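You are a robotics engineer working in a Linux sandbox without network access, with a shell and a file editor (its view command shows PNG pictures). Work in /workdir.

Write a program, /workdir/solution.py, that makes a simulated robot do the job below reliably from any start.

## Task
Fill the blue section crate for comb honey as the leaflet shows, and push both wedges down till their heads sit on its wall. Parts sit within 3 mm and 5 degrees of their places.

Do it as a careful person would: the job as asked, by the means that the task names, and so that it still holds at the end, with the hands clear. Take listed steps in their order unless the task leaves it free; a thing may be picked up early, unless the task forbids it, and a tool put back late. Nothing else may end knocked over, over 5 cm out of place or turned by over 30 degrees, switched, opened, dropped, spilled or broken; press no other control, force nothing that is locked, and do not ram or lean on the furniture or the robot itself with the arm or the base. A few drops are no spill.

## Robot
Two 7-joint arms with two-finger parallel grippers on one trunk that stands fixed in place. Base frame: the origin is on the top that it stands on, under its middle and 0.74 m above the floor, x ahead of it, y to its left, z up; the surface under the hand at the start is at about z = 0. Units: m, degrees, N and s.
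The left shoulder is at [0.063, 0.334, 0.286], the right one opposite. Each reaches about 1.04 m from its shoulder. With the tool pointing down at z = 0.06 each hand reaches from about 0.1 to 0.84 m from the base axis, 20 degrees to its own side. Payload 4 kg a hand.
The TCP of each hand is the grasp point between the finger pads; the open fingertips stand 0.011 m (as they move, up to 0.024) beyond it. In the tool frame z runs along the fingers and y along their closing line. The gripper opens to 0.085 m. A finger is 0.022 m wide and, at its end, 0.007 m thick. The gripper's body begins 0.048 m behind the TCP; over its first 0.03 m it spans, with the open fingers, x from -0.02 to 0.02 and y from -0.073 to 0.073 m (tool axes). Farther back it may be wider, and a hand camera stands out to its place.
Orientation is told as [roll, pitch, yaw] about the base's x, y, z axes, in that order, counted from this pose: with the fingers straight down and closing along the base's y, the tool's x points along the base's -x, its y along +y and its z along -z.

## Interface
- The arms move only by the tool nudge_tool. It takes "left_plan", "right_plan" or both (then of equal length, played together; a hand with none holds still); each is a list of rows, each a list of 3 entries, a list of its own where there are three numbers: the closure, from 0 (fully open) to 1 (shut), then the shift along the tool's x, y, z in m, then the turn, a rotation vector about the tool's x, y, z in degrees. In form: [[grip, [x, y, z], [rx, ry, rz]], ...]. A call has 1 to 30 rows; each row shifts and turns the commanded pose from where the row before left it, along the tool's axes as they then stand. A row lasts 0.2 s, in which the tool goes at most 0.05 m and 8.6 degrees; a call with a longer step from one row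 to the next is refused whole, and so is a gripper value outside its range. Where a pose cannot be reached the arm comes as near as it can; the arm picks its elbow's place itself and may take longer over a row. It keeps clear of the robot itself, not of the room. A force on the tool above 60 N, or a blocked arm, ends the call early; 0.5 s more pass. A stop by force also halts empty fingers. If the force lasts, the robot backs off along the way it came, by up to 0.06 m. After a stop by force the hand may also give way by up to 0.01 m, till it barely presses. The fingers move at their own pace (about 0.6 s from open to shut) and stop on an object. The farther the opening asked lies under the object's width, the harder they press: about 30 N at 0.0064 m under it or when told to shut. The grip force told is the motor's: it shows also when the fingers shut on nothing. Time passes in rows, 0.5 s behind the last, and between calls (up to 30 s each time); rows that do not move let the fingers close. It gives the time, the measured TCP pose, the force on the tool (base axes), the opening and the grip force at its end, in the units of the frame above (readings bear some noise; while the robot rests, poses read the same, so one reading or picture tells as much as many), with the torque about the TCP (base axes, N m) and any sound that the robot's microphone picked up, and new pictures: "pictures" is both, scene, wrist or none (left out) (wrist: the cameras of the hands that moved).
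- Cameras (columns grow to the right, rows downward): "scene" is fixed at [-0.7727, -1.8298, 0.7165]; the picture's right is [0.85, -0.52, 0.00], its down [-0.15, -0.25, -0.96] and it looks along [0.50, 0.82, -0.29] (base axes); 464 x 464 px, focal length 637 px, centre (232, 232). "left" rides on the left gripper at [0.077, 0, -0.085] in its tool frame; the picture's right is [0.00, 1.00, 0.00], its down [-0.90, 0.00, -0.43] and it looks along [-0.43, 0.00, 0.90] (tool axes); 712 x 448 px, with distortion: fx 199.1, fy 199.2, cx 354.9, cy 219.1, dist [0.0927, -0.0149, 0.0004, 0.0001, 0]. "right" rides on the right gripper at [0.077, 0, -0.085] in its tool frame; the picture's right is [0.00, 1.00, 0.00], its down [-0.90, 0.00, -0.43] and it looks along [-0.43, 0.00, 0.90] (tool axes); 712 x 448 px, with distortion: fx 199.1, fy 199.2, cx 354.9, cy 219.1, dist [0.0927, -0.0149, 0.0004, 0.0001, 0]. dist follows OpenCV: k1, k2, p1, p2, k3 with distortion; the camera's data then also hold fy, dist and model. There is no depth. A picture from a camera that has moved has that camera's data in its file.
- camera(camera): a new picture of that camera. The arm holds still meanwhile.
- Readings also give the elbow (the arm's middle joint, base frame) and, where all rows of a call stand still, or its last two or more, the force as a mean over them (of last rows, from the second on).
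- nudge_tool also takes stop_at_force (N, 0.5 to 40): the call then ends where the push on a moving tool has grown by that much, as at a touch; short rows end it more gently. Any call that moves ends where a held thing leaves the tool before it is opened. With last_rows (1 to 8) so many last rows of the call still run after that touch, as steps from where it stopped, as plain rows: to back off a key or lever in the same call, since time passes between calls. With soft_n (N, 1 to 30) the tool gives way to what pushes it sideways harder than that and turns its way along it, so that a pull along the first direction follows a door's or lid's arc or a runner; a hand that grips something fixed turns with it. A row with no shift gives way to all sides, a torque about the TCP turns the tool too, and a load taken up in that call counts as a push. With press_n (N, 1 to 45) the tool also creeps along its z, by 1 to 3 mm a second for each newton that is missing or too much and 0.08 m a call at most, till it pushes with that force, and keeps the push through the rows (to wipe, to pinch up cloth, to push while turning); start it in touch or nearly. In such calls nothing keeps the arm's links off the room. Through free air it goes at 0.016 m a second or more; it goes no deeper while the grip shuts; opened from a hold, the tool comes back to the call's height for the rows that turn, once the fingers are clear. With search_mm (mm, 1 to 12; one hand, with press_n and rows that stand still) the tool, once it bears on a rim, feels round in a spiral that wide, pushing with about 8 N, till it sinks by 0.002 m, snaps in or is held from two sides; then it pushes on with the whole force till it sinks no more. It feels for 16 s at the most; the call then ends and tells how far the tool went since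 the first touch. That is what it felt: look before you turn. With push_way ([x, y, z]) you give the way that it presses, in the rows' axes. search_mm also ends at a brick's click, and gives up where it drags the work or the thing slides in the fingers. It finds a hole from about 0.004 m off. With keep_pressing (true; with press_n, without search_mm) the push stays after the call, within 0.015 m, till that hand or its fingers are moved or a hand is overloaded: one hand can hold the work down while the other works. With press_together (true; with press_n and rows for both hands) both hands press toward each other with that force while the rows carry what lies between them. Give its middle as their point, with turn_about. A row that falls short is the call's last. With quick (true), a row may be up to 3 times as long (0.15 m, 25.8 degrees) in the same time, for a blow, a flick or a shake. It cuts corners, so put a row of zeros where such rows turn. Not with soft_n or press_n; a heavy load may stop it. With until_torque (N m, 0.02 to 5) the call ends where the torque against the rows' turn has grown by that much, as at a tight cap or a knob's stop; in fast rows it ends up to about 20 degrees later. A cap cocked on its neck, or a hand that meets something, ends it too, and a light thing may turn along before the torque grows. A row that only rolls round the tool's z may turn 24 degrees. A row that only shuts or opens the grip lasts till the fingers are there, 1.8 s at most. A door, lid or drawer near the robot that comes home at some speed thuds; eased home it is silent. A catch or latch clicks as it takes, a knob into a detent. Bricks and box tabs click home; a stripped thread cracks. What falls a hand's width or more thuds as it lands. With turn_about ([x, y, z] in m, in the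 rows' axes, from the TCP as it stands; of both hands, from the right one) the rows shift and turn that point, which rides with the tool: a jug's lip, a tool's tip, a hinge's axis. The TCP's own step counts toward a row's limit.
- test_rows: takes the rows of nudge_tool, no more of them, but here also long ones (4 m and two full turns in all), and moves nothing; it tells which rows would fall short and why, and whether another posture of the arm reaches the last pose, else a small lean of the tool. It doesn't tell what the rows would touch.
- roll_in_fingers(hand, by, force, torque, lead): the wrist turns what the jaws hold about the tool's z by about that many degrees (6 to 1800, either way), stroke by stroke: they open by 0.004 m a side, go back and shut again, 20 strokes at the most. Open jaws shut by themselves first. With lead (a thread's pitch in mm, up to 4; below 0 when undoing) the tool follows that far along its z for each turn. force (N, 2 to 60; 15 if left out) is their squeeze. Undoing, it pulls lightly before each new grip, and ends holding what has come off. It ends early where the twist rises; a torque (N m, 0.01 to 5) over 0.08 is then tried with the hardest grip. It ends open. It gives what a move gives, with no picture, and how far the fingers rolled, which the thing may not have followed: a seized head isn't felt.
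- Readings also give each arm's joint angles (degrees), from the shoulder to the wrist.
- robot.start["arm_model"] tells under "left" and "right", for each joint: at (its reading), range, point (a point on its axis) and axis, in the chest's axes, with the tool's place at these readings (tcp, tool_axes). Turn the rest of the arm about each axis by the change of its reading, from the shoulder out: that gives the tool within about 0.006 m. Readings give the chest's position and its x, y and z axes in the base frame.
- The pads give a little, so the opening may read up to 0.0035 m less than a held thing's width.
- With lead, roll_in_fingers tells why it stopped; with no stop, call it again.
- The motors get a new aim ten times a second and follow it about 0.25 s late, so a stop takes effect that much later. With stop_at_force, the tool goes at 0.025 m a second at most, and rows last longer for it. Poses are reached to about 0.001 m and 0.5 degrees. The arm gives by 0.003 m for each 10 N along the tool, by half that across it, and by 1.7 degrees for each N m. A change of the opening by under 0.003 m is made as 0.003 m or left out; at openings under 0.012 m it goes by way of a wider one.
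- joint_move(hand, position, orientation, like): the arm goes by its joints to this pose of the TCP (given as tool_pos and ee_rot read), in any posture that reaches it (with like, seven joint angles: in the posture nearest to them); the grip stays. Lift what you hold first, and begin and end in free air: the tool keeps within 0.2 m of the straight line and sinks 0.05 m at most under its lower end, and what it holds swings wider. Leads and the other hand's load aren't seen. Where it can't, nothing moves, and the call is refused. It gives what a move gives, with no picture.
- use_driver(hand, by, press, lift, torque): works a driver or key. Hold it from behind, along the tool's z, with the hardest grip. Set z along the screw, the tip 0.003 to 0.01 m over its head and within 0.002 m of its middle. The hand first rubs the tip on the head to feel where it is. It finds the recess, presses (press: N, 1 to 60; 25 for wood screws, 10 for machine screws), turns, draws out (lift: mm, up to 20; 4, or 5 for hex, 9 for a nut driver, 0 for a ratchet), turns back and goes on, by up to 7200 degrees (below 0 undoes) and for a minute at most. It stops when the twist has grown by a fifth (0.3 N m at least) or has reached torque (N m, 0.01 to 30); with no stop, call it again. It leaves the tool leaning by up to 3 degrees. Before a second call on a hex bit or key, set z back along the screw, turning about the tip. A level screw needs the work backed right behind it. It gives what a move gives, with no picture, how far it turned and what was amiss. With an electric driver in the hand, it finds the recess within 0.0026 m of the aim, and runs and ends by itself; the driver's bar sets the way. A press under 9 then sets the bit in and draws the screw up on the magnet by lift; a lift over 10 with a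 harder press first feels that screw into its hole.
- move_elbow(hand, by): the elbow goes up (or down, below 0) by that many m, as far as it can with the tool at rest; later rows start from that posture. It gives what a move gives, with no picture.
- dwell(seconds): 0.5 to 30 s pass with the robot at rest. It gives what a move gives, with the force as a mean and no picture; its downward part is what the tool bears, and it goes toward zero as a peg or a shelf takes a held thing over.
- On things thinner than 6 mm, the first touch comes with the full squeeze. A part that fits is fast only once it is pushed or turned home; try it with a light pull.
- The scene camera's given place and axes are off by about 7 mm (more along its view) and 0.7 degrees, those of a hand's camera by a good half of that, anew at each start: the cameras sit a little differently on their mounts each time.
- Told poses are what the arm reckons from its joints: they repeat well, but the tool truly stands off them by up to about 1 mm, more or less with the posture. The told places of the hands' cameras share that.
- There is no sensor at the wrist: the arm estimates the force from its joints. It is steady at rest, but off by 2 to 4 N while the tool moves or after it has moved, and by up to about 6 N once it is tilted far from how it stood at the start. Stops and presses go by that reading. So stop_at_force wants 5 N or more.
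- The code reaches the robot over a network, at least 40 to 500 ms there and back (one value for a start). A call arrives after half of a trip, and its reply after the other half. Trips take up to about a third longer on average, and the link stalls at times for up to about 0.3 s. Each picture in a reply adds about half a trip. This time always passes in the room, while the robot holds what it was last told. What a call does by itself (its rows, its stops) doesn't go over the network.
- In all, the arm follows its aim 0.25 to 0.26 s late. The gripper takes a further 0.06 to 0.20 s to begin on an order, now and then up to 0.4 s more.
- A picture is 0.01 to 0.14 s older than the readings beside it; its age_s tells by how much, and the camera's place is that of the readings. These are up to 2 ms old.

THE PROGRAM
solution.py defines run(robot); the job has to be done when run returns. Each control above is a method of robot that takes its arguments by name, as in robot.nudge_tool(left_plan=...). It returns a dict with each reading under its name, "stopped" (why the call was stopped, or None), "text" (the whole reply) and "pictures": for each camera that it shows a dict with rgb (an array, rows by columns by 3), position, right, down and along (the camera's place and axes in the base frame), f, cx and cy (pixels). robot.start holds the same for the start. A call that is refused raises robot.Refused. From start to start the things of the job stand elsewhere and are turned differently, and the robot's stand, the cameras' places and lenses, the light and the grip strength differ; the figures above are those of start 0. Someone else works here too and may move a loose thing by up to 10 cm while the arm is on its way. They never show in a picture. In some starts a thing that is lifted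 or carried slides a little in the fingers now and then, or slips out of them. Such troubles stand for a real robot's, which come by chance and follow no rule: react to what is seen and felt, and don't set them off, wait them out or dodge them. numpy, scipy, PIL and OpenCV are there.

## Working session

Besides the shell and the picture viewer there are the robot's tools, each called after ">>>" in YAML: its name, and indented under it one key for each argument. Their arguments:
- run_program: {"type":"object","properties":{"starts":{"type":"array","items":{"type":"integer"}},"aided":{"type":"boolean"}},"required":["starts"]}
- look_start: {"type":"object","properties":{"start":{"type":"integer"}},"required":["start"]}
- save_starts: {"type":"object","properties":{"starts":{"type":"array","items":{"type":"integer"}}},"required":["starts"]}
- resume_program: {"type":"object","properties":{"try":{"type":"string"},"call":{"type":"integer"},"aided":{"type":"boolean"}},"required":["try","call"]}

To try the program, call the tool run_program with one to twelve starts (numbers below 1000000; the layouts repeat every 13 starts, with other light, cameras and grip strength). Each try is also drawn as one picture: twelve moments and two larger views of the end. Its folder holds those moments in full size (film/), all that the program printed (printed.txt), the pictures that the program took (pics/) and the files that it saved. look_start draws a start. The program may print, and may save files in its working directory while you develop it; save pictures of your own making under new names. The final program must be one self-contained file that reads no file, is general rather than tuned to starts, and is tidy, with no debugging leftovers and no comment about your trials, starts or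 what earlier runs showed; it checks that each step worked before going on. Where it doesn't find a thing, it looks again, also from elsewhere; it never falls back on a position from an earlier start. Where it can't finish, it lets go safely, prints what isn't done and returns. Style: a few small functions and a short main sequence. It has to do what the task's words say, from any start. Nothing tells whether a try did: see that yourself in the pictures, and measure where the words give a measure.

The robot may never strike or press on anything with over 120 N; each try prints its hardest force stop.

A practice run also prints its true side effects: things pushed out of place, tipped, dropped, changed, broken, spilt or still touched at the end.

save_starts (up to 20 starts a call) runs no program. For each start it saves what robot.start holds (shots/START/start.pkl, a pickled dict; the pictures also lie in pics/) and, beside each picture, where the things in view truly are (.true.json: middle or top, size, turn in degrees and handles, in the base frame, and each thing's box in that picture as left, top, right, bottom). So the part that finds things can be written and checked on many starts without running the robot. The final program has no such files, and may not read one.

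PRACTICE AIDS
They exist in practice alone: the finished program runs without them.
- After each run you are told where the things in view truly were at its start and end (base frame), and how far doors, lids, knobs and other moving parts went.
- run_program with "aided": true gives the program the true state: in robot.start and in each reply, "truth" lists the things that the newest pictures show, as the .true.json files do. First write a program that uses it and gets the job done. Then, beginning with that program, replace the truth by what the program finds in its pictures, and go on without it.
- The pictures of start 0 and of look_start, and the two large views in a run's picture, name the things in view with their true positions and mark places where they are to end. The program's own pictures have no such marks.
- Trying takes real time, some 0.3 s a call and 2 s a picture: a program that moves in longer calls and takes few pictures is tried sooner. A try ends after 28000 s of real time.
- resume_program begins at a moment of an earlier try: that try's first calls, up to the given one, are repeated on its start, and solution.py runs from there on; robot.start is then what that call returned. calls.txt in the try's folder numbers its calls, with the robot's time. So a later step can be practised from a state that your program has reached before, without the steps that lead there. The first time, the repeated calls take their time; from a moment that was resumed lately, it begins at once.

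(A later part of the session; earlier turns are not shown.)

```bash
cd /workdir; cat src/ea_finding.py; cat src/e_fitting.py
```

```text
# ---------------------------------------------------------------- finding things

GRID, VOXEL = 0.004, 0.005
SEEN, PLAINLY_SEEN = 0.5, 0.6
# The material a thing is told by, the height of its foot, and the height above that at which it shows best.
SIGNS = {"crate": ("blue", 0, 0.05), "section": ("pale", 0, 0.107), "separator": ("orange", 0.01, 0.06),
         "follower": ("green", 0.01, 0.07), "wedge": ("orange", 0.01, 0.078), "wedge rack": ("brown", 0, 0.008)}


def slice_map(views, material, grid):
    """How much the views agree that there is this material at each point of the grid."""
    seen, total = 0, 0.2
    for view in views:
        pixels = view.project(grid)
        weight = np.minimum(1, view.lens.focal[0] * 2 * MM / norm(grid - view.frame[:3, 3])) ** 2
        seen += weight * sample(view.maps[material], pixels) / 255
        total += weight * sample(view.free, pixels)
    return (seen / total).astype(np.float32)


def candidates(views, kind, bench, centre, radius):
    """Poses at which the colours suggest a thing of this kind, the likeliest first."""
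    material, foot, height = SIGNS[kind]
    shape = SHAPES[kind]
    grid = plane(foot + height, GRID, centre, (radius + 0.13,) * 2)
    evidence = slice_map(views, material, grid)
    reach = GRID * (int(shape.high[0] / GRID) + 14.5)
    patch = plane(height, GRID, (GRID / 2,) * 2, (reach,) * 2)
    scores, yaws = [], np.arange(0, 180, 5)
    for yaw in yaws:
        distance = shape.distance(apply(pose(yaw=-yaw), patch))
        inside, outside = ramp(distance, GRID, 0), ramp(distance, 0.006, 0.012) * (distance < 0.03)
        scores.append(cv2.filter2D(evidence, -1, inside / inside.sum() - 0.7 * outside / outside.sum()))
    depth = bench.depth(grid)
    best = np.max(scores, 0) * (depth > 0.18) * (depth < BENCH_WIDTH + 0.03) * (norm(grid[..., :2] - centre) < radius)
    peaks = np.argwhere((best == ndimage.maximum_filter(best, 9)) & (best > 0.05))
    for i, j in sorted(peaks, key=lambda cell: -best[tuple(cell)]):
        yield pose(*grid[i, j, :2], foot, yaw=yaws[np.argmax([s[i, j] for s in scores])])


def vacant(thing, things):
    """Whether no like thing among these, or among their contents, takes up the space that this one would."""
    things = [*things, *(Thing(part.kind, holder.pose @ part.pose) for holder in things for part in holder.contents)]
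    low, high = thing.shape.low, thing.shape.high
    space = apply(thing.pose, np.array(list(product(*np.linspace(low, high, 8)[1:-1].T))))
    shared = (apply(inv(taken.pose), space) for taken in things if taken.kind == thing.kind)
    return sum(((points > low) & (points < high)).all(1).mean() for points in shared) < 0.1


def find(views, model, count, others, bench, centre):
    """Up to so many more things like the model that stand round a centre, and whose edges the views show."""
    tried, found = [], []
    least = SEEN - 0.05 if model.kind == "separator" else SEEN + 0.05  # Its slots hardly show from afar.
    guesses = (T for T in candidates(views, model.kind, bench, centre, 0.6)
               if all(apart(T, thing.pose)[0] > 0.03 for thing in others))
    for guess in islice(guesses, count + 3):
        for flip in (0, 180) if model.kind == "crate" else (0,):
            tried.append(best_fit(views, around(replace(model, pose=guess @ pose(yaw=flip))), others, TURNED_MOUNT))
        if sum(share > 0.65 for share, _ in tried) > count - (count == 1):
            break
    for share, thing in sorted(tried, key=lambda entry: -entry[0]):
        stands = abs(thing.pose[2, 3] - SIGNS[thing.kind][1]) < 0.006
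        if share > least and stands and vacant(thing, [*others, *found]):
            found.append(thing)
    return found[:count]


def wedges_in(rack, views, others):
    """The wedges that stand in the rack. Their heads sit off its middle, away from the side that overhangs."""
    wedges = [Thing("wedge", rack.pose @ pose(x, 0, 0.01)) for x in (-0.035, 0.035)]
    shares = examine(views, {rack: STANDING, **dict.fromkeys(wedges, STANDING)}, others)
    wedges = [wedge for wedge, share in zip(wedges, shares[1:]) if share > PLAINLY_SEEN and vacant(wedge, others)]
    if sum(between(rack.pose, wedge.pose)[1] for wedge in wedges) < 0:
        for wedge in wedges:
            wedge.pose = wedge.pose @ pose(yaw=180)
    return wedges


def rack_under(separator, follower):
    """The rack in which the two boards stand, if they do."""
    across = follower.pose[:3, 3] - separator.pose[:3, 3]
    if abs(norm(across) - 0.05) < 0.006 and min(separator.pose[2, 2], follower.pose[2, 2]) > 0.99:
        along = separator.pose[:2, 0] * np.sign(across @ separator.pose[:3, 1])
        middle = separator.pose[:2, 3] + across[:2] / 2
        return Thing("board rack", pose(*middle, yaw=np.degrees(np.arctan2(along[1], along[0]))))


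def plain_bench(view, room):
    """Which pixels should show the bare bench."""
    eye, rays = view.frame[:3, 3], view.lens.rays @ view.frame[:3, :3].T
    ends = eye - eye[2] * rays / np.minimum(rays[..., 2:], -0.01)
    plain = (room.bench.gap(ends + MM * UP) > 0) & (room.bench.depth(ends) < BENCH_WIDTH)
    for thing in room.things:
        local = inv(thing.pose)
        plain[plain] = ~thing.shape.blocks_way(apply(local, eye[None])[0], apply(local, ends[plain]))
    return cv2.resize(plain.astype(np.float32), view.lens.size)


def oddness(views, kind, room, centre, radius):
    """How much each free cell of the space round a centre looks like a part of this kind, and not like the bench."""
    material = {"section": "cream", "separator": "brown"}.get(kind, SIGNS[kind][0])
    for view in views:
        unexpected = 0.65 + 0.35 * plain_bench(view, room)
        view.maps["odd"] = view.maps[material] * unexpected - 1.5 * np.float32(view.maps["bench"])
    grids = (plane(z, VOXEL, centre, (radius, radius)) for z in np.arange(-VOXEL, 0.22, VOXEL))
    return np.dstack([np.where(room.gap(grid) > -MM, slice_map(views, "odd", grid), -0.5) for grid in grids])


def tumbles(views, kind, room, centre, radius):
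    """Poses, however turned, at which the colours suggest a fallen part.

    Random poses climb towards them, and the worse half drops out after each stage."""
    shape, random = SHAPES[kind], np.random.default_rng(len(views))
    field, origin = oddness(views, kind, room, centre, radius), np.r_[np.subtract(centre, radius), -VOXEL]
    cloud = random.uniform(shape.low - 0.015, shape.high + 0.015, (30000, 3))
    inner = random.choice(shape.surface(0.008), 200)
    outer = random.choice(cloud[np.abs(shape.distance(cloud) - 0.011) < 0.004], 200)
    points = np.vstack([inner, outer]) - inner.mean(0)
    chance = field.ravel().clip(1e-6).astype(float) ** 3
    poses, scores = np.tile(np.eye(4), (1600, 1, 1)), np.full(1600, -np.inf)
    poses[:, :3, :3] = Rotation.from_quat(random.normal(size=(1600, 4))).as_matrix()
    cells = random.choice(len(chance), 1600, p=chance / chance.sum())
    poses[:, :3, 3] = origin + VOXEL * np.transpose(np.unravel_index(cells, field.shape))
    for reach, rounds in (0.02, 12), (0.012, 18), (0.008, 30), (0.005, 40), (0.003, 40):
        for _ in range(rounds):
            moves, size = poses.copy(), reach * random.random((len(poses), 1))
            shifts, turns = size * random.normal(size=(2, len(poses), 3))
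            moves[:, :3, 3] += shifts
            moves[:, :3, :3] = moves[:, :3, :3] @ Rotation.from_rotvec(2 * turns / shape.radius).as_matrix()
            where = np.moveaxis(apply(moves, points) - origin, -1, 0) / VOXEL
            seen = ndimage.map_coordinates(field, where, order=1, cval=-0.5)
            new = seen[:, :200].mean(1) - 0.7 * seen[:, 200:].clip(0).mean(1)
            poses[new > scores], scores = moves[new > scores], np.maximum(new, scores)
        better = np.argsort(-scores)[:len(poses) // 2]
        poses, scores = poses[better], scores[better]
    poses = poses @ pose(*-inner.mean(0))
    while len(poses):
        yield poses[0]
        poses = poses[shape.distance(apply(inv(poses[0]) @ poses, shape.corners.reshape(-1, 3))).max(1) > 0.015]


def lookalikes(kind, T):
    """Poses at which a part fills nearly the same space."""
    turns = product((0,) if kind == "section" else (0, 180), (0, 90, 180, 270) if kind == "wedge" else (0,))
    return [T @ pose(z=-0.05 * (kind == "follower" and roll > 0)) @ turned(kind, roll=roll, yaw=yaw)
            for roll, yaw in turns]


def resting(part, room):
    """Whether a part is in nothing, and lies on something known or as low as on the flat things about."""
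    gaps = room.gap(part.points)
    return (gaps > -0.002).mean() > 0.75 and (gaps.min() < 0.006 or part.points[:, 2].min() < 0.05)


def find_fallen(views, kind, room, centre, places):
    """One more part of a kind that has dropped into one of the places or lies round a centre, if the views show it."""
    def note(share, part):
        if resting(part, room) and vacant(part, room.things):
            tried.append((share, part.top_up()))

    tried = [(PLAINLY_SEEN, None)]
    for T in places:
        note(*best_fit(views, around(Thing(kind, T)), room.things, OTHER_ARM))
    for guess in islice(tumbles(views, kind, room, centre, 0.3), 6):
        for blurs in (8, *BLURS), BLURS[1:]:
            parts = [Thing(kind, T) for T in lookalikes(kind, guess)]
            shares = [examine(views, {part: FALLEN}, room.things, KNOWN_MOUNT, blurs)[0] for part in parts]
            guess = parts[np.argmax(shares)].pose
            note(max(shares), Thing(kind, guess))
        if max(share for share, _ in tried) > 0.7:
            break
    return max(tried, key=lambda entry: entry[0])[1]

# ---------------------------------------------------------------- fitting shapes to pictures

def slack(x, y, z, roll, pitch, yaw):
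    """How far a pose is likely to be off, from mm and degrees, as the stiffness that holds it."""
    return np.diag(np.r_[np.array([x, y, z]) * MM, np.radians([roll, pitch, yaw])] ** -2)


def seen_from(T, stiffness):
    """A slack in the axes of a pose."""
    axes = block_diag(T[:3, :3], T[:3, :3])
    return axes.T @ stiffness @ axes


STANDING, FALLEN = slack(20, 20, 1, 0.2, 0.2, 10), slack(10, 10, 10, 8, 8, 8)
SEATED, FIXED = slack(2, 2, 2, 0.2, 0.2, 1), slack(*[0.001] * 6)
RAW_MOUNT, TURNED_MOUNT = slack(4, 4, 4, 0.4, 0.4, 0.4), slack(0.2, 0.2, 0.2, 0.4, 0.4, 0.4)
KNOWN_MOUNT, OTHER_ARM = slack(0.2, 0.2, 0.2, 0.12, 0.12, 0.12), slack(0.8, 0.8, 0.8, 0.15, 0.15, 0.15)
BLURS = (5, 2.5, 1.3, 0.8)


def in_sight(view, points, things):
    """Which of the points the view shows, with these things about."""
    eye = view.frame[:3, 3]
    shown = sample(view.free, view.project(points)[None])[0] > 0.99
    points = points + 0.6 * MM * unit(eye - points)
    for shape, T in [(thing.shape, thing.pose) for thing in things] + view.other_hands:
        near = shown & (rod_distance(apply(T, shape.middle[None]), eye, points, shape.radius) < 0)
        shown[near] = ~shape.blocks_way(apply(inv(T), eye[None])[0], apply(inv(T), points[near]))
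    return shown


class Trace:
    """The picture's edges across a thing's own, and how the thing's move there as it or the camera moves."""

    def __init__(self, view, thing, things, reach):
        self.view, self.thing = view, thing
        to_camera = inv(view.frame) @ thing.pose
        distance = norm(apply(to_camera, thing.shape.middle[None])[0])
        points, directions = thing.shape.creases(0.003 if distance < 1.3 * view.lens.focal[0] * MM else 0.006)
        grazed = thing.shape.distance(points + 0.006 * unit(inv(to_camera)[:3, 3] - points)) < 0.6 * MM
        shown = in_sight(view, apply(thing.pose, points), things) & ~grazed
        self.points, self.directions = points[shown], directions[shown]
        self.count = len(self.points)
        if not self.count:
            return
        local = apply(to_camera, self.points)
        self.pixels = view.lens.pixels(local)
        flow = np.stack([view.lens.pixels(local + 1e-5 * axis) - self.pixels for axis in np.eye(3)], -1) / 1e-5
        along = np.einsum("nij,nj->ni", flow, self.directions @ to_camera[:3, :3].T)
        self.weight = np.minimum(norm(along) * 0.002, 1)
        along = unit(along)
        self.across = along[:, ::-1] * (1, -1)
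        rate = np.einsum("ni,nij->nj", self.across, flow)
        own, carried = rate @ to_camera[:3, :3], -rate @ view.camera.mount[:3, :3].T
        self.rates = np.c_[own, np.cross(self.points, own), carried, np.cross(apply(view.camera.mount, local), carried)]
        steps = np.arange(-reach - 1, reach + 1.1, 0.5)
        line = self.pixels[:, None] + steps[:, None] * self.across[:, None]
        strip = np.mean([sample(view.rgb, line + k * along[:, None]) for k in (-2, -1, 0, 1, 2)], 0)
        change = norm(strip[:, 2:] - strip[:, :-2])
        before, here, after = change[:, :-2], change[:, 1:-1], change[:, 2:]
        contrast = here / (norm(strip[:, 2:-2]) + 60)
        self.strength = ((here > before) & (here >= after)) * ramp(contrast, 0.015, 0.08)
        self.offsets = steps[2:-2] + 0.25 * (after - before) / np.maximum(2 * here - before - after, 1e-6)

    def pull(self, motion, blur):
        """For each point, how far across its edge seems to lie, and how surely."""
        fits = self.strength * np.exp(-0.5 * ((self.offsets - (self.rates @ motion)[:, None]) / blur) ** 2)
        total = fits.sum(1)
        return (fits * self.offsets).sum(1) / (total + 1e-9), total / (total + 0.15) * self.weight


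def fit(views, slacks, others=(), mount_slack=KNOWN_MOUNT, blurs=BLURS):
    """Moves the things in slacks, and the cameras on their mounts, till their edges lie on those in the views."""
    things, cameras = list(slacks), list(dict.fromkeys(view.camera for view in views))
    stiffness = block_diag(*slacks.values(), *[mount_slack] * len(cameras))
    unknowns = dict(zip(things + cameras, np.arange(len(stiffness)).reshape(-1, 6)))
    moved = np.zeros(len(stiffness))
    for blur in blurs:
        traces = [Trace(view, thing, [*things, *others], round(2.5 * blur) + 1) for view in views for thing in things]
        traces = [t for t in traces if t.count]
        columns = [np.r_[unknowns[t.thing], unknowns[t.view.camera]] for t in traces]
        motion = 0 * moved
        for share in np.linspace(1, 0.6, 8):
            matrix, push = stiffness.copy(), -stiffness @ moved
            for trace, own in zip(traces, columns):
                offset, sure = trace.pull(motion[own], blur * share)
                weighted = trace.rates.T * sure / (0.6 + blur * share) ** 2
                matrix[np.ix_(own, own)] += weighted @ trace.rates
                push[own] += weighted @ offset
            motion = np.linalg.solve(matrix, push)
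        moved += motion
        steps = [twist(v) for v in motion.reshape(-1, 6)]
        for thing, step in zip(things, steps):
            thing.pose = thing.pose @ step
        for camera, step in zip(cameras, steps[len(things):]):
            camera.mount = step @ camera.mount


def support(views, thing, others):
    """The share of a thing's edges in view that the pictures show."""
    traces = [Trace(view, thing, [thing, *others], 2) for view in views]
    found = sum(trace.pull(np.zeros(12), 0.5)[1].sum() for trace in traces if trace.count)
    return found / (sum(trace.weight.sum() for trace in traces if trace.count) + 5)


def examine(views, slacks, others, mount_slack=KNOWN_MOUNT, blurs=BLURS):
    """Fits the things and tells each one's support. The cameras' mounts stay as they were."""
    mounts = {view.camera: view.camera.mount for view in views}
    fit(views, slacks, others, mount_slack, blurs)
    shares = [support(views, thing, [t for t in (*slacks, *others) if t is not thing]) for thing in slacks]
    for camera, mount in mounts.items():
        camera.mount = mount
    return shares


def best_fit(views, guesses, others, mount_slack, least=2):
    """Fits guess after guess till one's first thing is well supported, and gives that support and the guess's things.

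    A guess is things with their slacks, and the blurs to use.
    The farther from the first guess, the better a fit has to be."""
    tried, expected = [], None
    for slacks, blurs in guesses:
        thing = next(iter(slacks))
        expected = expected if tried else thing.middle
        shares = examine(views, slacks, others, mount_slack, blurs)
        doubt = 0.05 * bool(tried) + 0.1 * ramp(norm(thing.middle - expected), 0.005, 0.02)
        tried.append((sum(shares) - doubt, shares[0], *slacks))
        best = max(tried, key=lambda entry: entry[0])
        if len(tried) >= least and best[1] > 0.65:
            break
    return best[1:]


def around(thing):
    """Guesses for a thing that rests about where it is thought to."""
    thing = thing.levelled()
    yield {replace(thing): seen_from(thing.pose, SEATED)}, BLURS[2:]
    for x, y in (0, 0), (0, 0.008), (0, -0.008), (0.008, 0), (-0.008, 0):
        yield {replace(thing, pose=thing.pose @ pose(x, y)): seen_from(thing.pose, STANDING)}, BLURS
    if thing.kind in PARTS:
        yield {replace(thing): FALLEN}, BLURS


def calibrate(camera, views):
    """Corrects where a hand's camera sits, by the open fingers' pads in its pictures."""
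    view = View(camera, np.mean([v.rgb for v in views if v.camera is camera], 0), np.eye(4))
    pads, told, tried = Thing("open pads", np.eye(4)), camera.mount, []
    for shift in product((-0.004, 0, 0.004), repeat=3):
        camera.mount = pose(*shift) @ told
        fit([view], {pads: FIXED}, (), RAW_MOUNT, (8, *BLURS))
        tried.append((support([view], pads, ()), camera.mount))
    camera.mount = max(tried, key=lambda entry: entry[0])[1]
```

```bash
cd /workdir; cat src/f_robot.py; cat src/b_parts.py; cat /tmp/t43.py; cat dev/slips2.py; cat dev/ed.py
```

```text
# ---------------------------------------------------------------- moving and looking

ROW_LIMIT = np.array([0.046, 8.0])
LIFT, BACK_OFF, GAPE, RELEASE = 0.11, 0.03, 0.011, 0.005


def straight(corners, step):
    """Poses along straight lines between the corners, a row apart."""
    poses = []
    for a, b in zip(corners, corners[1:]):
        count = int((apart(a, b) / (step, min(ROW_LIMIT[1], 400 * step))).max()) + 1
        poses += [a @ twist(between(a, b) * (i + 1) / count) for i in range(count)]
    return poses


class Arm:
    """One arm: its readings, the pose it was last told, and what it holds."""

    def __init__(self, robot, hand):
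        self.robot, self.hand = robot, hand
        self.read(robot.start)
        self.aim, self.closure = self.tool, 0.0
        self.load = self.grasp = self.empty = self.dropped = None
        self.camera = Camera(robot.start["pictures"][hand], self.tool)
        self.free = View(self.camera, robot.start["pictures"][hand]["rgb"], self.tool, (), fingers(FULL_OPENING)).free

    def read(self, reply):
        position, angles, joints, self.opening, self.squeeze = (
            reply[f"{self.hand}_{name}"]
            for name in ("tool_pos", "ee_rot", "joint angles", "gripper_width", "finger_force"))
        self.tool, self.joints = pose(*position, *angles) @ DOWN, np.array(joints)

    def points(self):
        """Points on the hand and on its load, in the tool's axes."""
        return np.vstack([hand_points(self.opening)] + ([self.load.points] if self.load else []))

    def held(self):
        """The load where it is in the room."""
        return Thing(self.load.kind, self.tool @ self.load.pose)

    def plan(self, poses):
        steps = [between(a, b) for a, b in zip([self.aim, *poses], poses)]
        return {f"{self.hand}_plan": [[self.closure, v[:3].tolist(), np.degrees(v[3:]).tolist()] for v in steps]}

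    def arrived(self, reply, aim):
        """Takes in the reply to a move, and tells whether the tool got to its aim."""
        self.read(reply)
        there = not reply["stopped"] and (apart(aim, self.tool) < (0.012, 4)).all()
        self.aim = aim if there else self.tool
        self.check_hold()
        return there

    def check_hold(self):
        if self.load and self.opening < self.empty:
            self.dropped, self.load = self.held(), None
            raise Trouble(f"the {self.dropped.kind} slipped out")

    def follow(self, poses, **stops):
        """Moves through the poses, a row each. Tells whether a touch ended the move."""
        for i in range(0, len(poses), 30):
            reply = self.robot.nudge_tool(pictures="none", **self.plan(poses[i:i + 30]), **stops)
            if not self.arrived(reply, poses[i:i + 30][-1]):
                if stops and reply["stopped"]:
                    return True
                raise Trouble(f"the {self.hand} arm stopped short: {reply['stopped']}")
        return False

    def move(self, goal):
        self.follow(straight([self.aim, goal], ROW_LIMIT[0]))

    def feel(self, goals, step=0.005, force=10):
        """Moves slowly through the goals, allowing for how far the arm is off its aim. Tells whether it met nothing."""
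        allowance = inv(self.tool) @ self.aim
        return not self.follow(straight([self.aim, *(goal @ allowance for goal in goals)], step), stop_at_force=force)

    def grip(self, opening):
        self.closure = float(np.clip(1 - opening / FULL_OPENING, 0, 1))
        self.follow([self.aim])

    def take(self, part, grasp):
        """Shuts the fingers. Tells whether they hold something of the part's width."""
        self.grip(grasp.width - 0.008)
        if abs(self.opening - grasp.width) > min(0.004, grasp.width / 2):
            return False
        self.grasp, self.empty, self.dropped = grasp, min(self.opening - 0.002, max(grasp.width - 0.005, MM)), None
        self.load = Thing(part.kind, aligned(inv(self.tool) @ part.pose, np.eye(3)[1], np.zeros(3)))
        self.load.pose[1, 3] = inv(grasp.pose)[1, 3]
        return True

    def release(self):
        """Opens the fingers a little and draws them off what they held."""
        away, self.load = self.held().pose[:3, :3] @ self.grasp.out if self.load else UP, None
        self.grip(self.opening + RELEASE)
        self.feel([pose(*BACK_OFF * away) @ self.tool])
        self.move(raised(self.aim, 0.05))

    def rise(self, height=0.15):
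        """Goes straight up till hand and load are above a height."""
        self.feel([raised(self.tool, max(height - apply(self.tool, self.points())[:, 2].min(), 0))])

    def swing(self, joints):
        """Goes by the joints, in two halves where the tool's way bows much or the robot refuses it."""
        start, middle, goal = links(self.hand, np.linspace(self.joints, joints, 3))[2]
        ends = np.array([start[:3, 3], goal[:3, 3]])
        angles = Rotation.from_matrix((goal @ DOWN)[:3, :3]).as_euler("xyz", degrees=True)
        if norm(middle[:3, 3] - ends.mean(0)) < 0.12 and middle[2, 3] > ends[:, 2].min() - 0.025:
            with suppress(self.robot.Refused):
                reply = self.robot.joint_move(hand=self.hand, position=ends[1].tolist(), orientation=angles.tolist(),
                                              like=joints.tolist())
                if not self.arrived(reply, goal):
                    raise Trouble(f"the {self.hand} arm stopped short: {reply['stopped']}")
                self.aim = self.tool
                return
        if np.abs(joints - self.joints).max() < 10:
            raise Trouble(f"the {self.hand} arm can't get there")
        self.swing((self.joints + joints) / 2)
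        self.swing(joints)


def joint_line(corners, step):
    pieces = [np.linspace(a, b, int(np.abs(b - a).max() / step) + 2)[1:] for a, b in zip(corners, corners[1:])]
    return np.vstack(pieces)


def detours(hand, start, goal, level):
    """Postures to try on the way between two: above the ends, with the upper arm upright, then random ones.

    With level, the hand leans as it does at one of the ends and stays at about their height."""
    ends = links(hand, np.array([start, goal]))[2]
    for height in (0.02, 0.04, 0.08, 0.12, 0.18):
        yield from posture(hand, raised(ends, height))
    for end, lean in product((start, goal), (0.5, 0)):
        yield end * (1, lean, 1, 1, 1, 1, 1)
    random = np.random.default_rng(0)
    for spread in np.linspace(0.2, 2, 500):
        joints = start + random.random() * (goal - start)
        shift, spin = spread * random.normal((0, 0, 0.04), 0.06), spread * random.normal(0, (0.15, 0.15, 0.6))
        tool = pose(*shift) @ links(hand, joints)[2][0] @ twist(np.r_[0, 0, 0, spin])
        if level:
            end = ends[random.integers(2)]
            R = tool[:2, :3] @ end[:2, :3].T
            yaw = np.degrees(np.arctan2(R[1, 0] - R[0, 1], R[0, 0] + R[1, 1]))
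            tool = pose(*tool[:2, 3], ends[:, 2, 3].max() + 0.05 * random.random(), yaw=yaw) @ pose(*-end[:3, 3]) @ end
        yield posture(hand, tool, spread * random.normal(0, 8))[0]
        if spread > 0.5 and not level:
            yield joints + spread * random.normal(0, 15, 7)


def route(room, hand, start, goal, points, load=None, ease=1):
    """Postures from start to goal between which the arm keeps clear. Two trees grow till they meet.

    Near a tight end it keeps as clear as it is there. A load is carried low, level and away from the bench's edge;
    ease tells how strictly."""
    def gaps(joints):
        yield joint_room(joints)
        tools = links(hand, joints)[2]
        if load:
            middle = apply(tools @ load.pose, load.shape.middle[None])[:, 0]
            yield -middle[:, 2]
            yield (tools @ load.pose)[:, 2, 2]
            yield BENCH_WIDTH - room.bench.depth(middle)
        yield room.thing_gap(tools, points)
        yield room.robot_gap(hand, joints, points)

    def clear(a, b):
        for joints in (joint_line([a, b], step) for step in (15, 2.5)):
            far = (np.abs(joints[:, None] - [start, goal]).max(-1) - 15).clip(0)
            for gap, end, (wanted, margin, growth) in zip(gaps(joints), at_ends, needs):
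                if (gap < np.minimum(wanted, (end - margin + growth * far).min(1))).any():
                    return False
        return True

    def grown(tree, target):
        for branch in sorted(tree, key=lambda branch: norm(branch[-1] - target) + 20 * len(branch))[:3]:
            if clear(branch[-1], target):
                tree.append([*branch, target])
                return tree[-1]

    # For each gap: how much is wanted, how much less than at an end will do, and how that grows by the degree.
    care = [(1, 0.02 * ease, 0), (1, 0.01 * ease ** 2, 0), (0.15, 0.01 * ease, 0)] if load else []
    needs = [(3, 1, 0), *care, (0.025, 0.002, 0.0005), (0.025, 0.002, 0.0005)]
    at_ends = list(gaps(np.array([start, goal])))
    if at_ends[-1][1] < (0.002 if load else 0.015):
        raise Trouble(f"no room for the {hand} arm")
    if clear(start, goal):
        return [start, goal]
    trees = [[start]], [[goal]]
    for via in detours(hand, start, goal, load and ease < 4):
        if np.isfinite(via).all() and clear(via, via):
            there, back = (grown(tree, via) for tree in trees)
            if there and back:
                corners = there + back[-2::-1]
                for i in range(len(corners) - 2, 0, -1):
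                    if clear(corners[i - 1], corners[i + 1]):
                        del corners[i]
                return corners
    if load and ease < 16:
        return route(room, hand, start, goal, points, load, ease * 2.5)
    raise Trouble(f"no free way for the {hand} arm")


@lru_cache(None)
def lookout(hand, azimuth, radius, tilt, height):
    """A tool pose out from the shoulder that looks down, with the camera on the far side."""
    side = 1 if hand == "left" else -1
    return pose(*SHOULDER[hand][:2], yaw=side * azimuth) @ pose(radius, 0, height, pitch=-tilt) @ pose(yaw=180) @ DOWN


class Cell:
    """The robot and what it knows of the bench."""

    def __init__(self, robot, steps):
        self.robot, self.steps, self.places = robot, steps, [place for group in steps for place in group]
        self.arms = {hand: Arm(robot, hand) for hand in HANDS}
        self.scene_camera = Camera(robot.start["pictures"]["scene"], np.eye(4))
        self.things, self.tries, self.rest, self.centre = [], [], {}, None
        self.start_views = [self.view(name, picture) for name, picture in robot.start["pictures"].items()]
        self.bench = find_bench(self.start_views)

    def view(self, name, picture):
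        rods, hands = list(MAST), {hand: (fingers(round(arm.opening, 3)), arm.tool) for hand, arm in self.arms.items()}
        for hand, arm in self.arms.items():
            rods.append((SHOULDER[hand] * (1, 1, 0), SHOULDER[hand], LINK_RADIUS))
            rods += arm_rods(hand, arm.joints)[:2 if hand == name else 3]
        if name == "scene":
            rods = [rod for rod in rods if rod[0][2] < 0.8]
            return View(self.scene_camera, picture["rgb"], np.eye(4), rods, None, hands.values())
        arm = self.arms[name]
        return View(arm.camera, picture["rgb"], arm.tool, rods, hands[name][0], [hands[other(name)]])

    def look(self, *arms):
        reply = self.robot.dwell(seconds=0.5)
        for arm in arms:
            arm.read(reply)
            arm.check_hold()
        return [self.view(arm.hand, self.robot.camera(camera=arm.hand)["pictures"][arm.hand]) for arm in arms]

    def room(self, hand):
        """What is in a hand's way."""
        arm = self.arms[other(hand)]
        return Room(self.bench, self.things + ([arm.held()] if arm.load else []), arm.joints)

    @property
    def crate(self):
        return next(thing for thing in self.things if thing.kind == "crate")

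    def contents(self):
        return tuple(place.part for place in self.places if place.part)

    def without(self, place):
        """The crate without the part in a place, and the things outside it."""
        crate = replace(self.crate, contents=tuple(part for part in self.contents() if part is not place.part))
        return crate, [thing for thing in self.things if thing is not self.crate]

    def due(self):
        """The empty places that are next."""
        return next(filter(None, ([place for place in group if not place.part] for group in self.steps)), [])

    def pack(self, place, T):
        """Notes the pose, in the crate's axes, of the part in a place."""
        place.part = Thing(place.kind, T)
        self.crate.contents = self.contents()

    def unpack(self, place):
        """Counts the part in a place among the loose things again."""
        self.things.append(Thing(place.kind, self.crate.pose @ place.part.pose))
        place.part = None
        self.crate.contents = self.contents()

    def travel(self, arm, goal):
        """Takes the arm through free air to a posture."""
        for joints in route(self.room(arm.hand), arm.hand, arm.joints, goal, arm.points(), arm.load)[1:]:
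            arm.swing(joints)

    def clear_postures(self, hand, tools):
        """Those of the tool poses that an empty hand can take with room to spare, as postures."""
        room, points, joints = self.room(hand), hand_points(FULL_OPENING), posture(hand, tools)
        joints = joints[joint_room(joints) > 5]
        off_things = room.thing_gap(links(hand, joints)[2], points) > 0.04
        return joints[off_things & (room.robot_gap(hand, joints, points) > 0.03)]

    def park(self, arm, may_ask=True):
        """Takes an arm out of the other one's way. If that one blocks its own, it is parked first."""
        self.rest[arm.hand] = arm.joints
        tools = [lookout(arm.hand, azimuth, 0.3, 0, 0.34) for azimuth in (90, 75, 60, 45, 30, 105, 120, 15, 0)]
        for joints in self.clear_postures(arm.hand, tools)[:1]:
            self.rest[arm.hand] = joints
            try:
                if apart(links(arm.hand, joints)[2][0], arm.tool)[0] > 0.03:
                    self.travel(arm, joints)
            except Trouble:
                if not may_ask:
                    raise
                self.park(self.arms[other(arm.hand)], False)
                self.park(arm, False)

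    def lookouts(self, centre, radius, count):
        """Postures, by hand, from which the cameras best see the bench round a centre."""
        cells = plane(0.08, radius / 8, centre, (radius, radius)).reshape(-1, 3)
        depth = self.bench.depth(cells)
        cells = cells[(norm(cells[:, :2] - centre) < radius) & (depth > 0.2) & (depth < BENCH_WIDTH)]
        options = []
        for hand, arm in self.arms.items():
            tools = [lookout(hand, *spot) for spot in product(range(-120, 151, 30), (0.3, 0.45), (0, 20), (0.28, 0.33))]
            for joints in self.clear_postures(hand, tools):
                local = apply(inv(links(hand, joints)[2][0] @ arm.camera.mount), cells)
                shown = sample(arm.free, arm.camera.lens.pixels(local)[None])[0]
                options.append([hand, joints, shown * np.minimum(1, (0.35 / norm(local)) ** 2)])
        chosen, seen = {hand: [] for hand in HANDS}, 0
        for _ in range(min(count, len(options))):
            best = int(np.argmax([np.sqrt(seen + worth + 0.05).sum() for _, _, worth in options]))
            hand, joints, worth = options.pop(best)
            chosen[hand].append(joints)
            seen = seen + worth
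            for option in options:
                if option[0] == hand and abs(option[1][0] - joints[0]) < 5:
                    option[2] = option[2] / 2
        return chosen

    def survey(self, centre, radius, count):
        """New views of the bench round a centre."""
        views = []
        for hand, postures in self.lookouts(centre, radius, count).items():
            arm = self.arms[hand]
            for joints in sorted(postures, key=lambda joints: abs(joints[0] - arm.joints[0])):
                with suppress(Trouble):
                    self.travel(arm, joints)
                    if arm.closure:
                        arm.grip(FULL_OPENING)
                    views += self.look(arm)
            self.park(arm)
        return views

    def side_posts(self, arm, facing, stages):
        """Postures from which an arm's camera sees a face from the side, the best first.

        Each stage is a room to keep clear in and a target to see there."""
        target, random = stages[0][1], np.random.default_rng(0)
        tools = np.tile(np.eye(4), (40000, 1, 1))
        angles = random.uniform((0, 100, 0), (360, 180, 360), (len(tools), 3))
        tools[:, :3, :3] = Rotation.from_euler("zyz", angles, degrees=True).as_matrix()
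        tools[:, :3, 3] = target * (1, 1, 0) + random.uniform((-0.5, -0.5, 0.16), (0.5, 0.5, 0.34), (len(tools), 3))
        joints = posture(arm.hand, tools)
        tools, joints = tools[joint_room(joints) > 10], joints[joint_room(joints) > 10]
        frames, spread = tools @ arm.camera.mount, target + 0.08 * np.vstack([np.eye(3), -np.eye(3)])
        free = sample(arm.free, arm.camera.lens.pixels(apply(inv(frames), spread))).mean(1)
        distance, sight = norm(frames[:, :3, 3] - target), unit(frames[:, :3, 3] - target)
        worth = free ** 3 * (0.3 * norm(sight[:, :2]) + np.abs(sight @ facing)) / np.maximum(distance, 0.27)
        worth *= ramp(sight[:, 2], -0.2, 0.35) * (1 - np.abs(joints - arm.joints).max(1) / 600)
        for i in np.argsort(-worth)[:(worth > 0.3).sum()]:
            rays = [apply(inv(tools[i]), np.linspace(aim + 0.1 * sight[i], frames[i, :3, 3], 25)) for _, aim in stages]
            if all(room.robot_gap(arm.hand, joints[i], points)[0] > gap and room.thing_gap(tools[i], points)[0] > gap
                   for (room, _), ray in zip(stages, rays) for points, gap in ((arm.points(), 0.045), (ray, 0.01))):
                yield joints[i]

# ---------------------------------------------------------------- the parts
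# Each has its origin in the middle of its foot, x along its length and z up.

PARTS = ("separator", "section", "follower", "wedge")
SHAPES = {
    "crate": Solid(
        mirrored([block((-114, 114), (61.5, 66.5), (0, 75))], 1)
        + [block((-94, 94), y, (0, 5)) for y in ((-61.5, -36.3), (-27.4, 7.3), (16, 48.1), (57, 61.5))]
        + [block((-14.5, 14.5), (-61.5, 61.5), (0, 5))]
        + mirrored([block((109, 114), (-61.5, 9.1), (0, 75)), block((109, 114), (12.8, 61.5), (0, 75)),
                    block((109, 114), (9.1, 12.8), (0, 25)), block((94, 109), (-61.5, 61.5), (0, 5)),
                    block((46, 52), (-61.5, -56.5), (30, 75)), block((78, 84), (-61.5, -56.5), (30, 75))], 0)),
    "section": Solid(
        [block((-54, 54), (-24, 24), z) for z in ((0, 3), (105, 108))] + [block((-51, 51), (-0.5, 0.5), (3, 105))]
        + mirrored([block((51, 54), (-24, 24), (3, 105))], 0)),
    "separator": Solid(
        [block((-108, 108), (-1.5, 1.5), (0, 11.5))]
        + [block(x, (-1.5, 1.5), (11.5, 74)) for x in ((-118, -94), (-14, 14), (94, 118))]
        + [block(x, (-1.5, 1.5), z) for x in ((-94, -14), (14, 94))
           for z in ((11.5, 18), (22, 34), (38, 50), (54, 74))]),
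    "follower": Solid([block((-108, 108), (-5, 5), (0, 85)), block((-30, 30), (-5, 5), (85, 135), top_x=(-24, 24))]),
    "wedge": Solid([block((-12, 12), (-2, 3), (0, 52), top_y=(-2, 10)), block((-12, 12), (-10, 10), (52, 82))]),
    "wedge rack": Solid([block((-65, 65), (-30, 30), (0, 10))] + mirrored([block((15, 55), (-15, 15), (10, 60))], 0)),
    "board rack": Solid([block((-80, 80), (-50, 50), (0, 10))] + mirrored(
        [block((42, 58), (y, y + 6), (10, 42)) for y in (-33.5, -22.5, 13, 31)], 0)),
    "open pads": Solid(mirrored([block((-11, 11), (42.6, 49), (-26.4, 10))], 1)),
}


def turned(kind, **angles):
    """A turn about a part's middle."""
    return pose(*SHAPES[kind].middle) @ pose(**angles) @ pose(*-SHAPES[kind].middle)


@lru_cache
def symmetries(kind):
    """The turns that leave a part as it is, or of a wedge its head."""
    pitches = (0, 90, 180, 270) if kind == "section" else (0,)
    return [turned(kind, pitch=pitch, yaw=yaw) for pitch in pitches for yaw in (0, 180)]


@lru_cache
def shape_with(kind, contents):
    return Solid(np.vstack([SHAPES[kind].corners] + [apply(part.pose, part.shape.corners) for part in contents]))


@dataclass(eq=False)
class Thing:
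    """A thing and where it is. Its contents are things given in its own axes."""
    kind: str
    pose: np.ndarray
    contents: tuple = ()

    @property
    def shape(self):
        return shape_with(self.kind, self.contents) if self.contents else SHAPES[self.kind]

    @property
    def middle(self):
        return apply(self.pose, self.shape.middle[None])[0]

    @property
    def points(self):
        return apply(self.pose, self.shape.edges(0.015)[0])

    def levelled(self):
        """The thing, set level if it nearly is."""
        level = aligned(self.pose, UP, self.middle)
        return replace(self, pose=level if apart(level, self.pose)[1] < 2 else self.pose)

    def top_up(self):
        """The thing, with that of its like sides as its top that faces up the most."""
        return replace(self, pose=max((self.pose @ S for S in symmetries(self.kind)[::2]), key=lambda T: T[2, 2]))


BENCH_WIDTH, LEAFLET_HEIGHT, LEAFLET_FEET = 0.70, 0.27, (0.13, 0.31)
CHART_STEP, CHART_REACH = 0.005, 1.5


@dataclass
class Bench:
    """The bench, in axes whose x runs out from the wall behind it, and how far out leaflets stand along that wall."""
    frame: np.ndarray
    stations: tuple = (0,)
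    feet: tuple = LEAFLET_FEET[1:]
    bare: np.ndarray = None

    def clearance(self, points):
        """How far the bare bench reaches round the spots under these points."""
        spots = apply(inv(self.frame), points)[:, :2] + (0, CHART_REACH)
        return ndimage.map_coordinates(self.bare, spots.T / CHART_STEP, order=0)

    def depth(self, points):
        return (points - self.frame[:3, 3]) @ self.frame[:3, 0]

    def gap(self, points):
        """Distance of points from the bench and from the leaflets, which stand like tents."""
        depth, along, z = np.moveaxis(apply(inv(self.frame), points), -1, 0)
        off_slope = 0.94 * (depth - np.interp(along, self.stations, self.feet)) + 0.34 * z
        return np.minimum(z, np.maximum(z - LEAFLET_HEIGHT, off_slope))
exec(open('/workdir/dev/t_state.py').read().split("if sys.argv[0]")[0])
md=lambda v:' '.join(f'{x:.0f}' for x in np.r_[v[:3]*1000,np.degrees(v[3:])])
run='030_start43'; n=int(sys.argv[1]); cell=setup(run,n); V=[load_view(run,k)[0] for k in range(n-12,n+1)]
print([(t.kind,md(between(cell.crate.pose,t.pose))) for t in cell.things if t.kind=='section'])
_ex=examine; seen=[]
def examine(views,slacks,*a,**k):
    t=next(iter(slacks)); b=t.pose; r=_ex(views,slacks,*a,**k); room=cell.room('left')
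    if t.kind=='section': print('  ',md(between(cell.crate.pose,Thing('section',b).top_up().pose)),'->',md(between(cell.crate.pose,t.top_up().pose)),f'{r[0]:.2f}',vacant(t,cell.things),resting(t,room)); seen.append((r[0],t))
    return r
find_fallen(V,'section',cell.room('left'),cell.crate.pose[:2,3],[])
t=max(seen,key=lambda x:x[0])[1]
tile([draw(v,[t],1.3,cell.things)[40:460,200:720] for v in V[-4:]+V[3:5]],3)

# ---- dev: lets parts slip while they are put in, to practise the recovery
_DROP={}
@_wrap(None,'misfit')
def _(old,cell,eyes,goal,*a):
    r=old(cell,eyes,goal,*a); arm=eyes[0]
    if not _DROP:
        st=cell.robot.start; rnd=np.random.default_rng(int(abs(st['left_tool_pos'][0]+st['right_tool_pos'][1])*1e5+st['pictures']['left']['rgb'].sum()%1000)+SEED)
        _DROP.update(at={k:int(rnd.choice([0,1,1,2,2,3])) for k in AT(rnd)}); log('DROPS',_DROP['at'])
    k=sum(bool(p.part) for p in cell.places)
    if k in _DROP['at']:
        _DROP['at'][k]-=1
        if _DROP['at'][k]<0:
            del _DROP['at'][k]
            load,c=arm.load,arm.closure; log('DROP',k,load.kind,_md(between(cell.crate.pose,arm.held().pose))); arm.load=None
            arm.closure=max(0,1-(arm.opening+0.006+0.008*(arm.opening<0.012))/0.085)
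            arm.follow([arm.aim]); arm.follow([arm.aim]*3); arm.load=load; arm.closure=c; arm.follow([arm.aim]); arm.follow([arm.aim])
            log('did not fall'); r=old(cell,eyes,goal,*a)
    return r
@_wrap(None,'count_in')
def _(old,cell):
    before=[p for p in cell.places if p.part]
    for t in cell.things:
        if t.kind in PARTS and norm((t.middle-cell.crate.middle)[:2])<0.15: log('  near crate',t.kind,_md(between(cell.crate.pose,t.pose)))
    old(cell)
    for p in cell.places:
        if p.part and p not in before: log('COUNTED IN',p.name,_md(between(p.pose,p.part.pose)))
SEED=1
AT=lambda rnd:{int(rnd.choice([0,5])),int(rnd.integers(1,3)),int(rnd.choice([3,3,4])),int(rnd.integers(6,8))}
def sub(p,*pairs):
    p='/workdir/'+p; s=open(p).read()
    for a,b in pairs:
        assert a in s,(p,a)
        s=s.replace(a,b)
    open(p,'w').write(s)
def cut(p,a,b,new):
    """replace from marker a up to marker b (None: the end)"""
    p='/workdir/'+p; s=open(p).read(); i=s.index(a); j=len(s) if b is None else s.index(b,i+1)
    open(p,'w').write(s[:i]+new+s[j:])
```

```bash
cd /workdir; cp -r src /tmp/src_030; cat src/a_geometry.py | sed -n 1,90p; cat dev/t_state.py; grep -n "\.way(\|\.tools(\|mate" src/*.py dev/*.py
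```

```text
"""Fills the section crate as its leaflet shows: separator, back row, front row, follower, wedges."""
from contextlib import suppress
from dataclasses import dataclass, replace
from functools import cached_property, lru_cache
from itertools import islice, permutations, product

import cv2
import numpy as np
from scipy import ndimage
from scipy.linalg import block_diag
from scipy.spatial.transform import Rotation

MM = 0.001
HANDS = ("left", "right")
UP = np.array([0.0, 0.0, 1.0])
DOWN = np.diag([-1.0, 1.0, -1.0, 1.0])
inv = np.linalg.inv


class Trouble(Exception):
    """A step did not work."""


# ---------------------------------------------------------------- geometry

def pose(x=0.0, y=0.0, z=0.0, roll=0.0, pitch=0.0, yaw=0.0):
    T = np.eye(4)
    T[:3, :3] = Rotation.from_euler("xyz", [roll, pitch, yaw], degrees=True).as_matrix()
    T[:3, 3] = x, y, z
    return T


def twist(v):
    """The pose made of a shift v[:3] and a rotation vector v[3:]."""
    T = np.eye(4)
    T[:3, :3] = cv2.Rodrigues(np.array(v[3:], float))[0]
    T[:3, 3] = v[:3]
    return T


def between(A, B):
    """Shift and rotation vector from pose A to pose B, in A's axes."""
    D = inv(A) @ B
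    return np.r_[D[:3, 3], Rotation.from_matrix(D[:3, :3]).as_rotvec()]


def apart(A, B):
    """Distance and angle in degrees between two poses."""
    v = between(A, B)
    return np.array([norm(v[:3]), np.degrees(norm(v[3:]))])


def apply(T, points):
    return points @ np.swapaxes(T[..., :3, :3], -1, -2) + T[..., None, :3, 3]


def raised(T, height):
    return pose(z=height) @ T


def aligned(T, direction, pivot):
    """T, turned about a point till its axis that is nearest to the direction lies along it."""
    axes = np.c_[T[:3, :3], -T[:3, :3]]
    nearest = axes[:, (direction @ axes).argmax()]
    return pose(*pivot) @ twist(np.r_[0, 0, 0, np.cross(nearest, direction)]) @ pose(*-pivot) @ T


def norm(v):
    return np.linalg.norm(v, axis=-1)


def unit(v):
    return v / np.maximum(norm(v), 1e-12)[..., None]


def rod_distance(points, a, b, radius):
    along = b - a
    t = np.clip(((points - a) * along).sum(-1) / (along * along).sum(-1), 0, 1)
    return norm(points - a - t[..., None] * along) - radius


def block(x, y, z, top_x=None, top_y=None):
    """The corners of a box from three ranges in mm; its top may span other ranges than its foot."""
    levels = (z[0], x, y), (z[1], top_x or x, top_y or y)
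    return np.array([[a, b, c] for c, xs, ys in levels for a in xs for b in ys]) * MM


def mirrored(blocks, axis):
    return blocks + [b * (1 - 2 * np.eye(3)[axis]) for b in blocks]

# plans offline from the state of a run's view: t_state.py run:view ...
exec(open('/workdir/dev/lib.py').read()); exec(open('/workdir/dev/fake.py').read())
import time,os
cv2.setNumThreads(1)
def setup(run,n):
    v,th,_=load_view(run,n); st=pickle.load(open(f'/workdir/shots/{[0,1,2,3,4,5,6,20,8,9,10,11,12][start_of(run)%13]}/start.pkl','rb'))
    cell=Cell(Fake(st),leaflet_steps()); cell.bench=Bench(*v.d['bench']); park_both(cell); cell.things=th
    views=[load_view(run,i)[0] for i in range(max(3,n-13),n)]; keep=cell.bench.stations,cell.bench.feet; chart(cell.bench,views,th); cell.bench.stations,cell.bench.feet=keep
    for p in cell.places: p.part=next((c for c in cell.crate.contents if c.kind==p.kind and norm((c.pose-p.pose)[:3,3])<0.03),None)
    last=max([i for i,g in enumerate(cell.steps) if any(p.part for p in g)],default=0)
    for g in cell.steps[:last]:
        for p in g: p.part=p.part or Thing(p.kind,p.pose)
    return cell
def show(p): 
    a,b=p.part.pose@p.grasp.pose,p.place.pose@p.flip@p.grasp.pose
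    return f"{'STOP z%.0f'%(p.place.pose[2,3]*1000) if isinstance(p.place,Stop) else 'in'} {p.hand[0]} e{p.effort:.0f} w{p.grasp.width*1000:.0f} lean {np.degrees(np.arccos(-a[2,2].clip(-1,1))):.0f}>{np.degrees(np.arccos(-b[2,2].clip(-1,1))):.0f}"
def story(cell):
    global take_stock
    t0=time.time(); out=[]; take_stock=lambda c:None
    try:
        for _ in range(4):
            p=plan_next(cell); cell.tries.append(p)
            out.append(show(p)); arm=cell.arms[p.hand]
            cell.park(cell.arms[other(p.hand)]); arm.grip(p.grasp.width+GAPE); cell.travel(arm,p.over_part)
            cell.things.remove(p.part); arm.empty=0; arm.load=Thing(p.part.kind,inv(p.grasp.pose)); cell.travel(arm,p.over_place); arm.load=None
            if not isinstance(p.place,Stop): break
            cell.things.append(Thing(p.part.kind,cell.crate.pose@p.place.pose@p.flip).top_up())
    except Trouble as e: out.append('** '+str(e))
    return ' | '.join(out)+f' {time.time()-t0:.0f}s'
if sys.argv[0].endswith('t_state.py'):
  for a in sys.argv[1:]:
    run,n=a.split(':'); print(a,story(setup(run,int(n))),flush=True)
src/d_pictures.py:18:    """How much each pixel looks like each material, from 0 to 1."""
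src/d_pictures.py:99:        return {material: np.uint8(255 * share * self.free) for material, share in shares.items()}
src/d_pictures.py:104:    def shows(self, material, points):
src/d_pictures.py:105:        """How much the picture looks like a material at a two-dimensional array of points."""
src/d_pictures.py:106:        return sample(self.maps[material], self.project(points)) / np.float32(255)
src/ea_finding.py:6:# The material a thing is told by, the height of its foot, and the height above that at which it shows best.
src/ea_finding.py:11:def slice_map(views, material, grid):
src/ea_finding.py:12:    """How much the views agree that there is this material at each point of the grid."""
src/ea_finding.py:17:        seen += weight * sample(view.maps[material], pixels) / 255
src/ea_finding.py:24:    material, foot, height = SIGNS[kind]
src/ea_finding.py:27:    evidence = slice_map(views, material, grid)
src/ea_finding.py:102:    material = {"section": "cream", "separator": "brown"}.get(kind, SIGNS[kind][0])
src/ea_finding.py:105:        view.maps["odd"] = view.maps[material] * unexpected - 1.5 * np.float32(view.maps["bench"])
src/g_planning.py:19:    def way(self, side, mate):
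src/g_planning.py:23:        other. A board dips the end at which it is held, a section uses the separator and its mate in the row."""
src/g_planning.py:37:        outward = (3 + max(abs(x) - abs(mate.pose[0, 3]) / MM, 0), -1.2, -0.3) if mate else (-3.5, -3.5, 0.5)
src/g_planning.py:46:    def tools(self, grasp, mate=None):
src/g_planning.py:48:        return [[T @ grasp for T in leg] for leg in self.way(1 if grasp[0, 3] > 0 else -1, mate)]
src/g_planning.py:54:    def way(self, side, mate):
src/g_planning.py:211:        legs, leaving = (place.tools(pose(yaw=flip) @ grasp.backed(back)) for back in (0, BACK_OFF))
src/h_job.py:224:    mate = next((spot.part for group in cell.steps if place in group for spot in group if spot.part), None)
src/h_job.py:225:    planned = place.tools(plan.flip @ plan.grasp.pose, mate)
dev/slides.py:1:# in-hand motion of held parts (from the program's own estimates), between looks
dev/t_load.py:1:# replays the looks at held parts; error of the estimate against the truth, in the crate's axes
dev/t_plan.py:23:            tl=[cell.crate.pose@leg[-1] for leg in p.place.tools(p.flip@p.grasp.pose)]; w=post_watcher(cell,arm,tl)
dev/t_post2.py:13:    tl=[cell.crate.pose@leg[-1] for leg in Place('',c['kind'],c['place']).tools(c['flip']@c['grasp'])]
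dev/t_why.py:11:        legs,leaving=(place.tools(g.backed(d)) for d in (0,BACK_OFF))
dev/t_why4.py:9:        legs, leaving = (place.tools(g.backed(distance)) for distance in (0, BACK_OFF))
```

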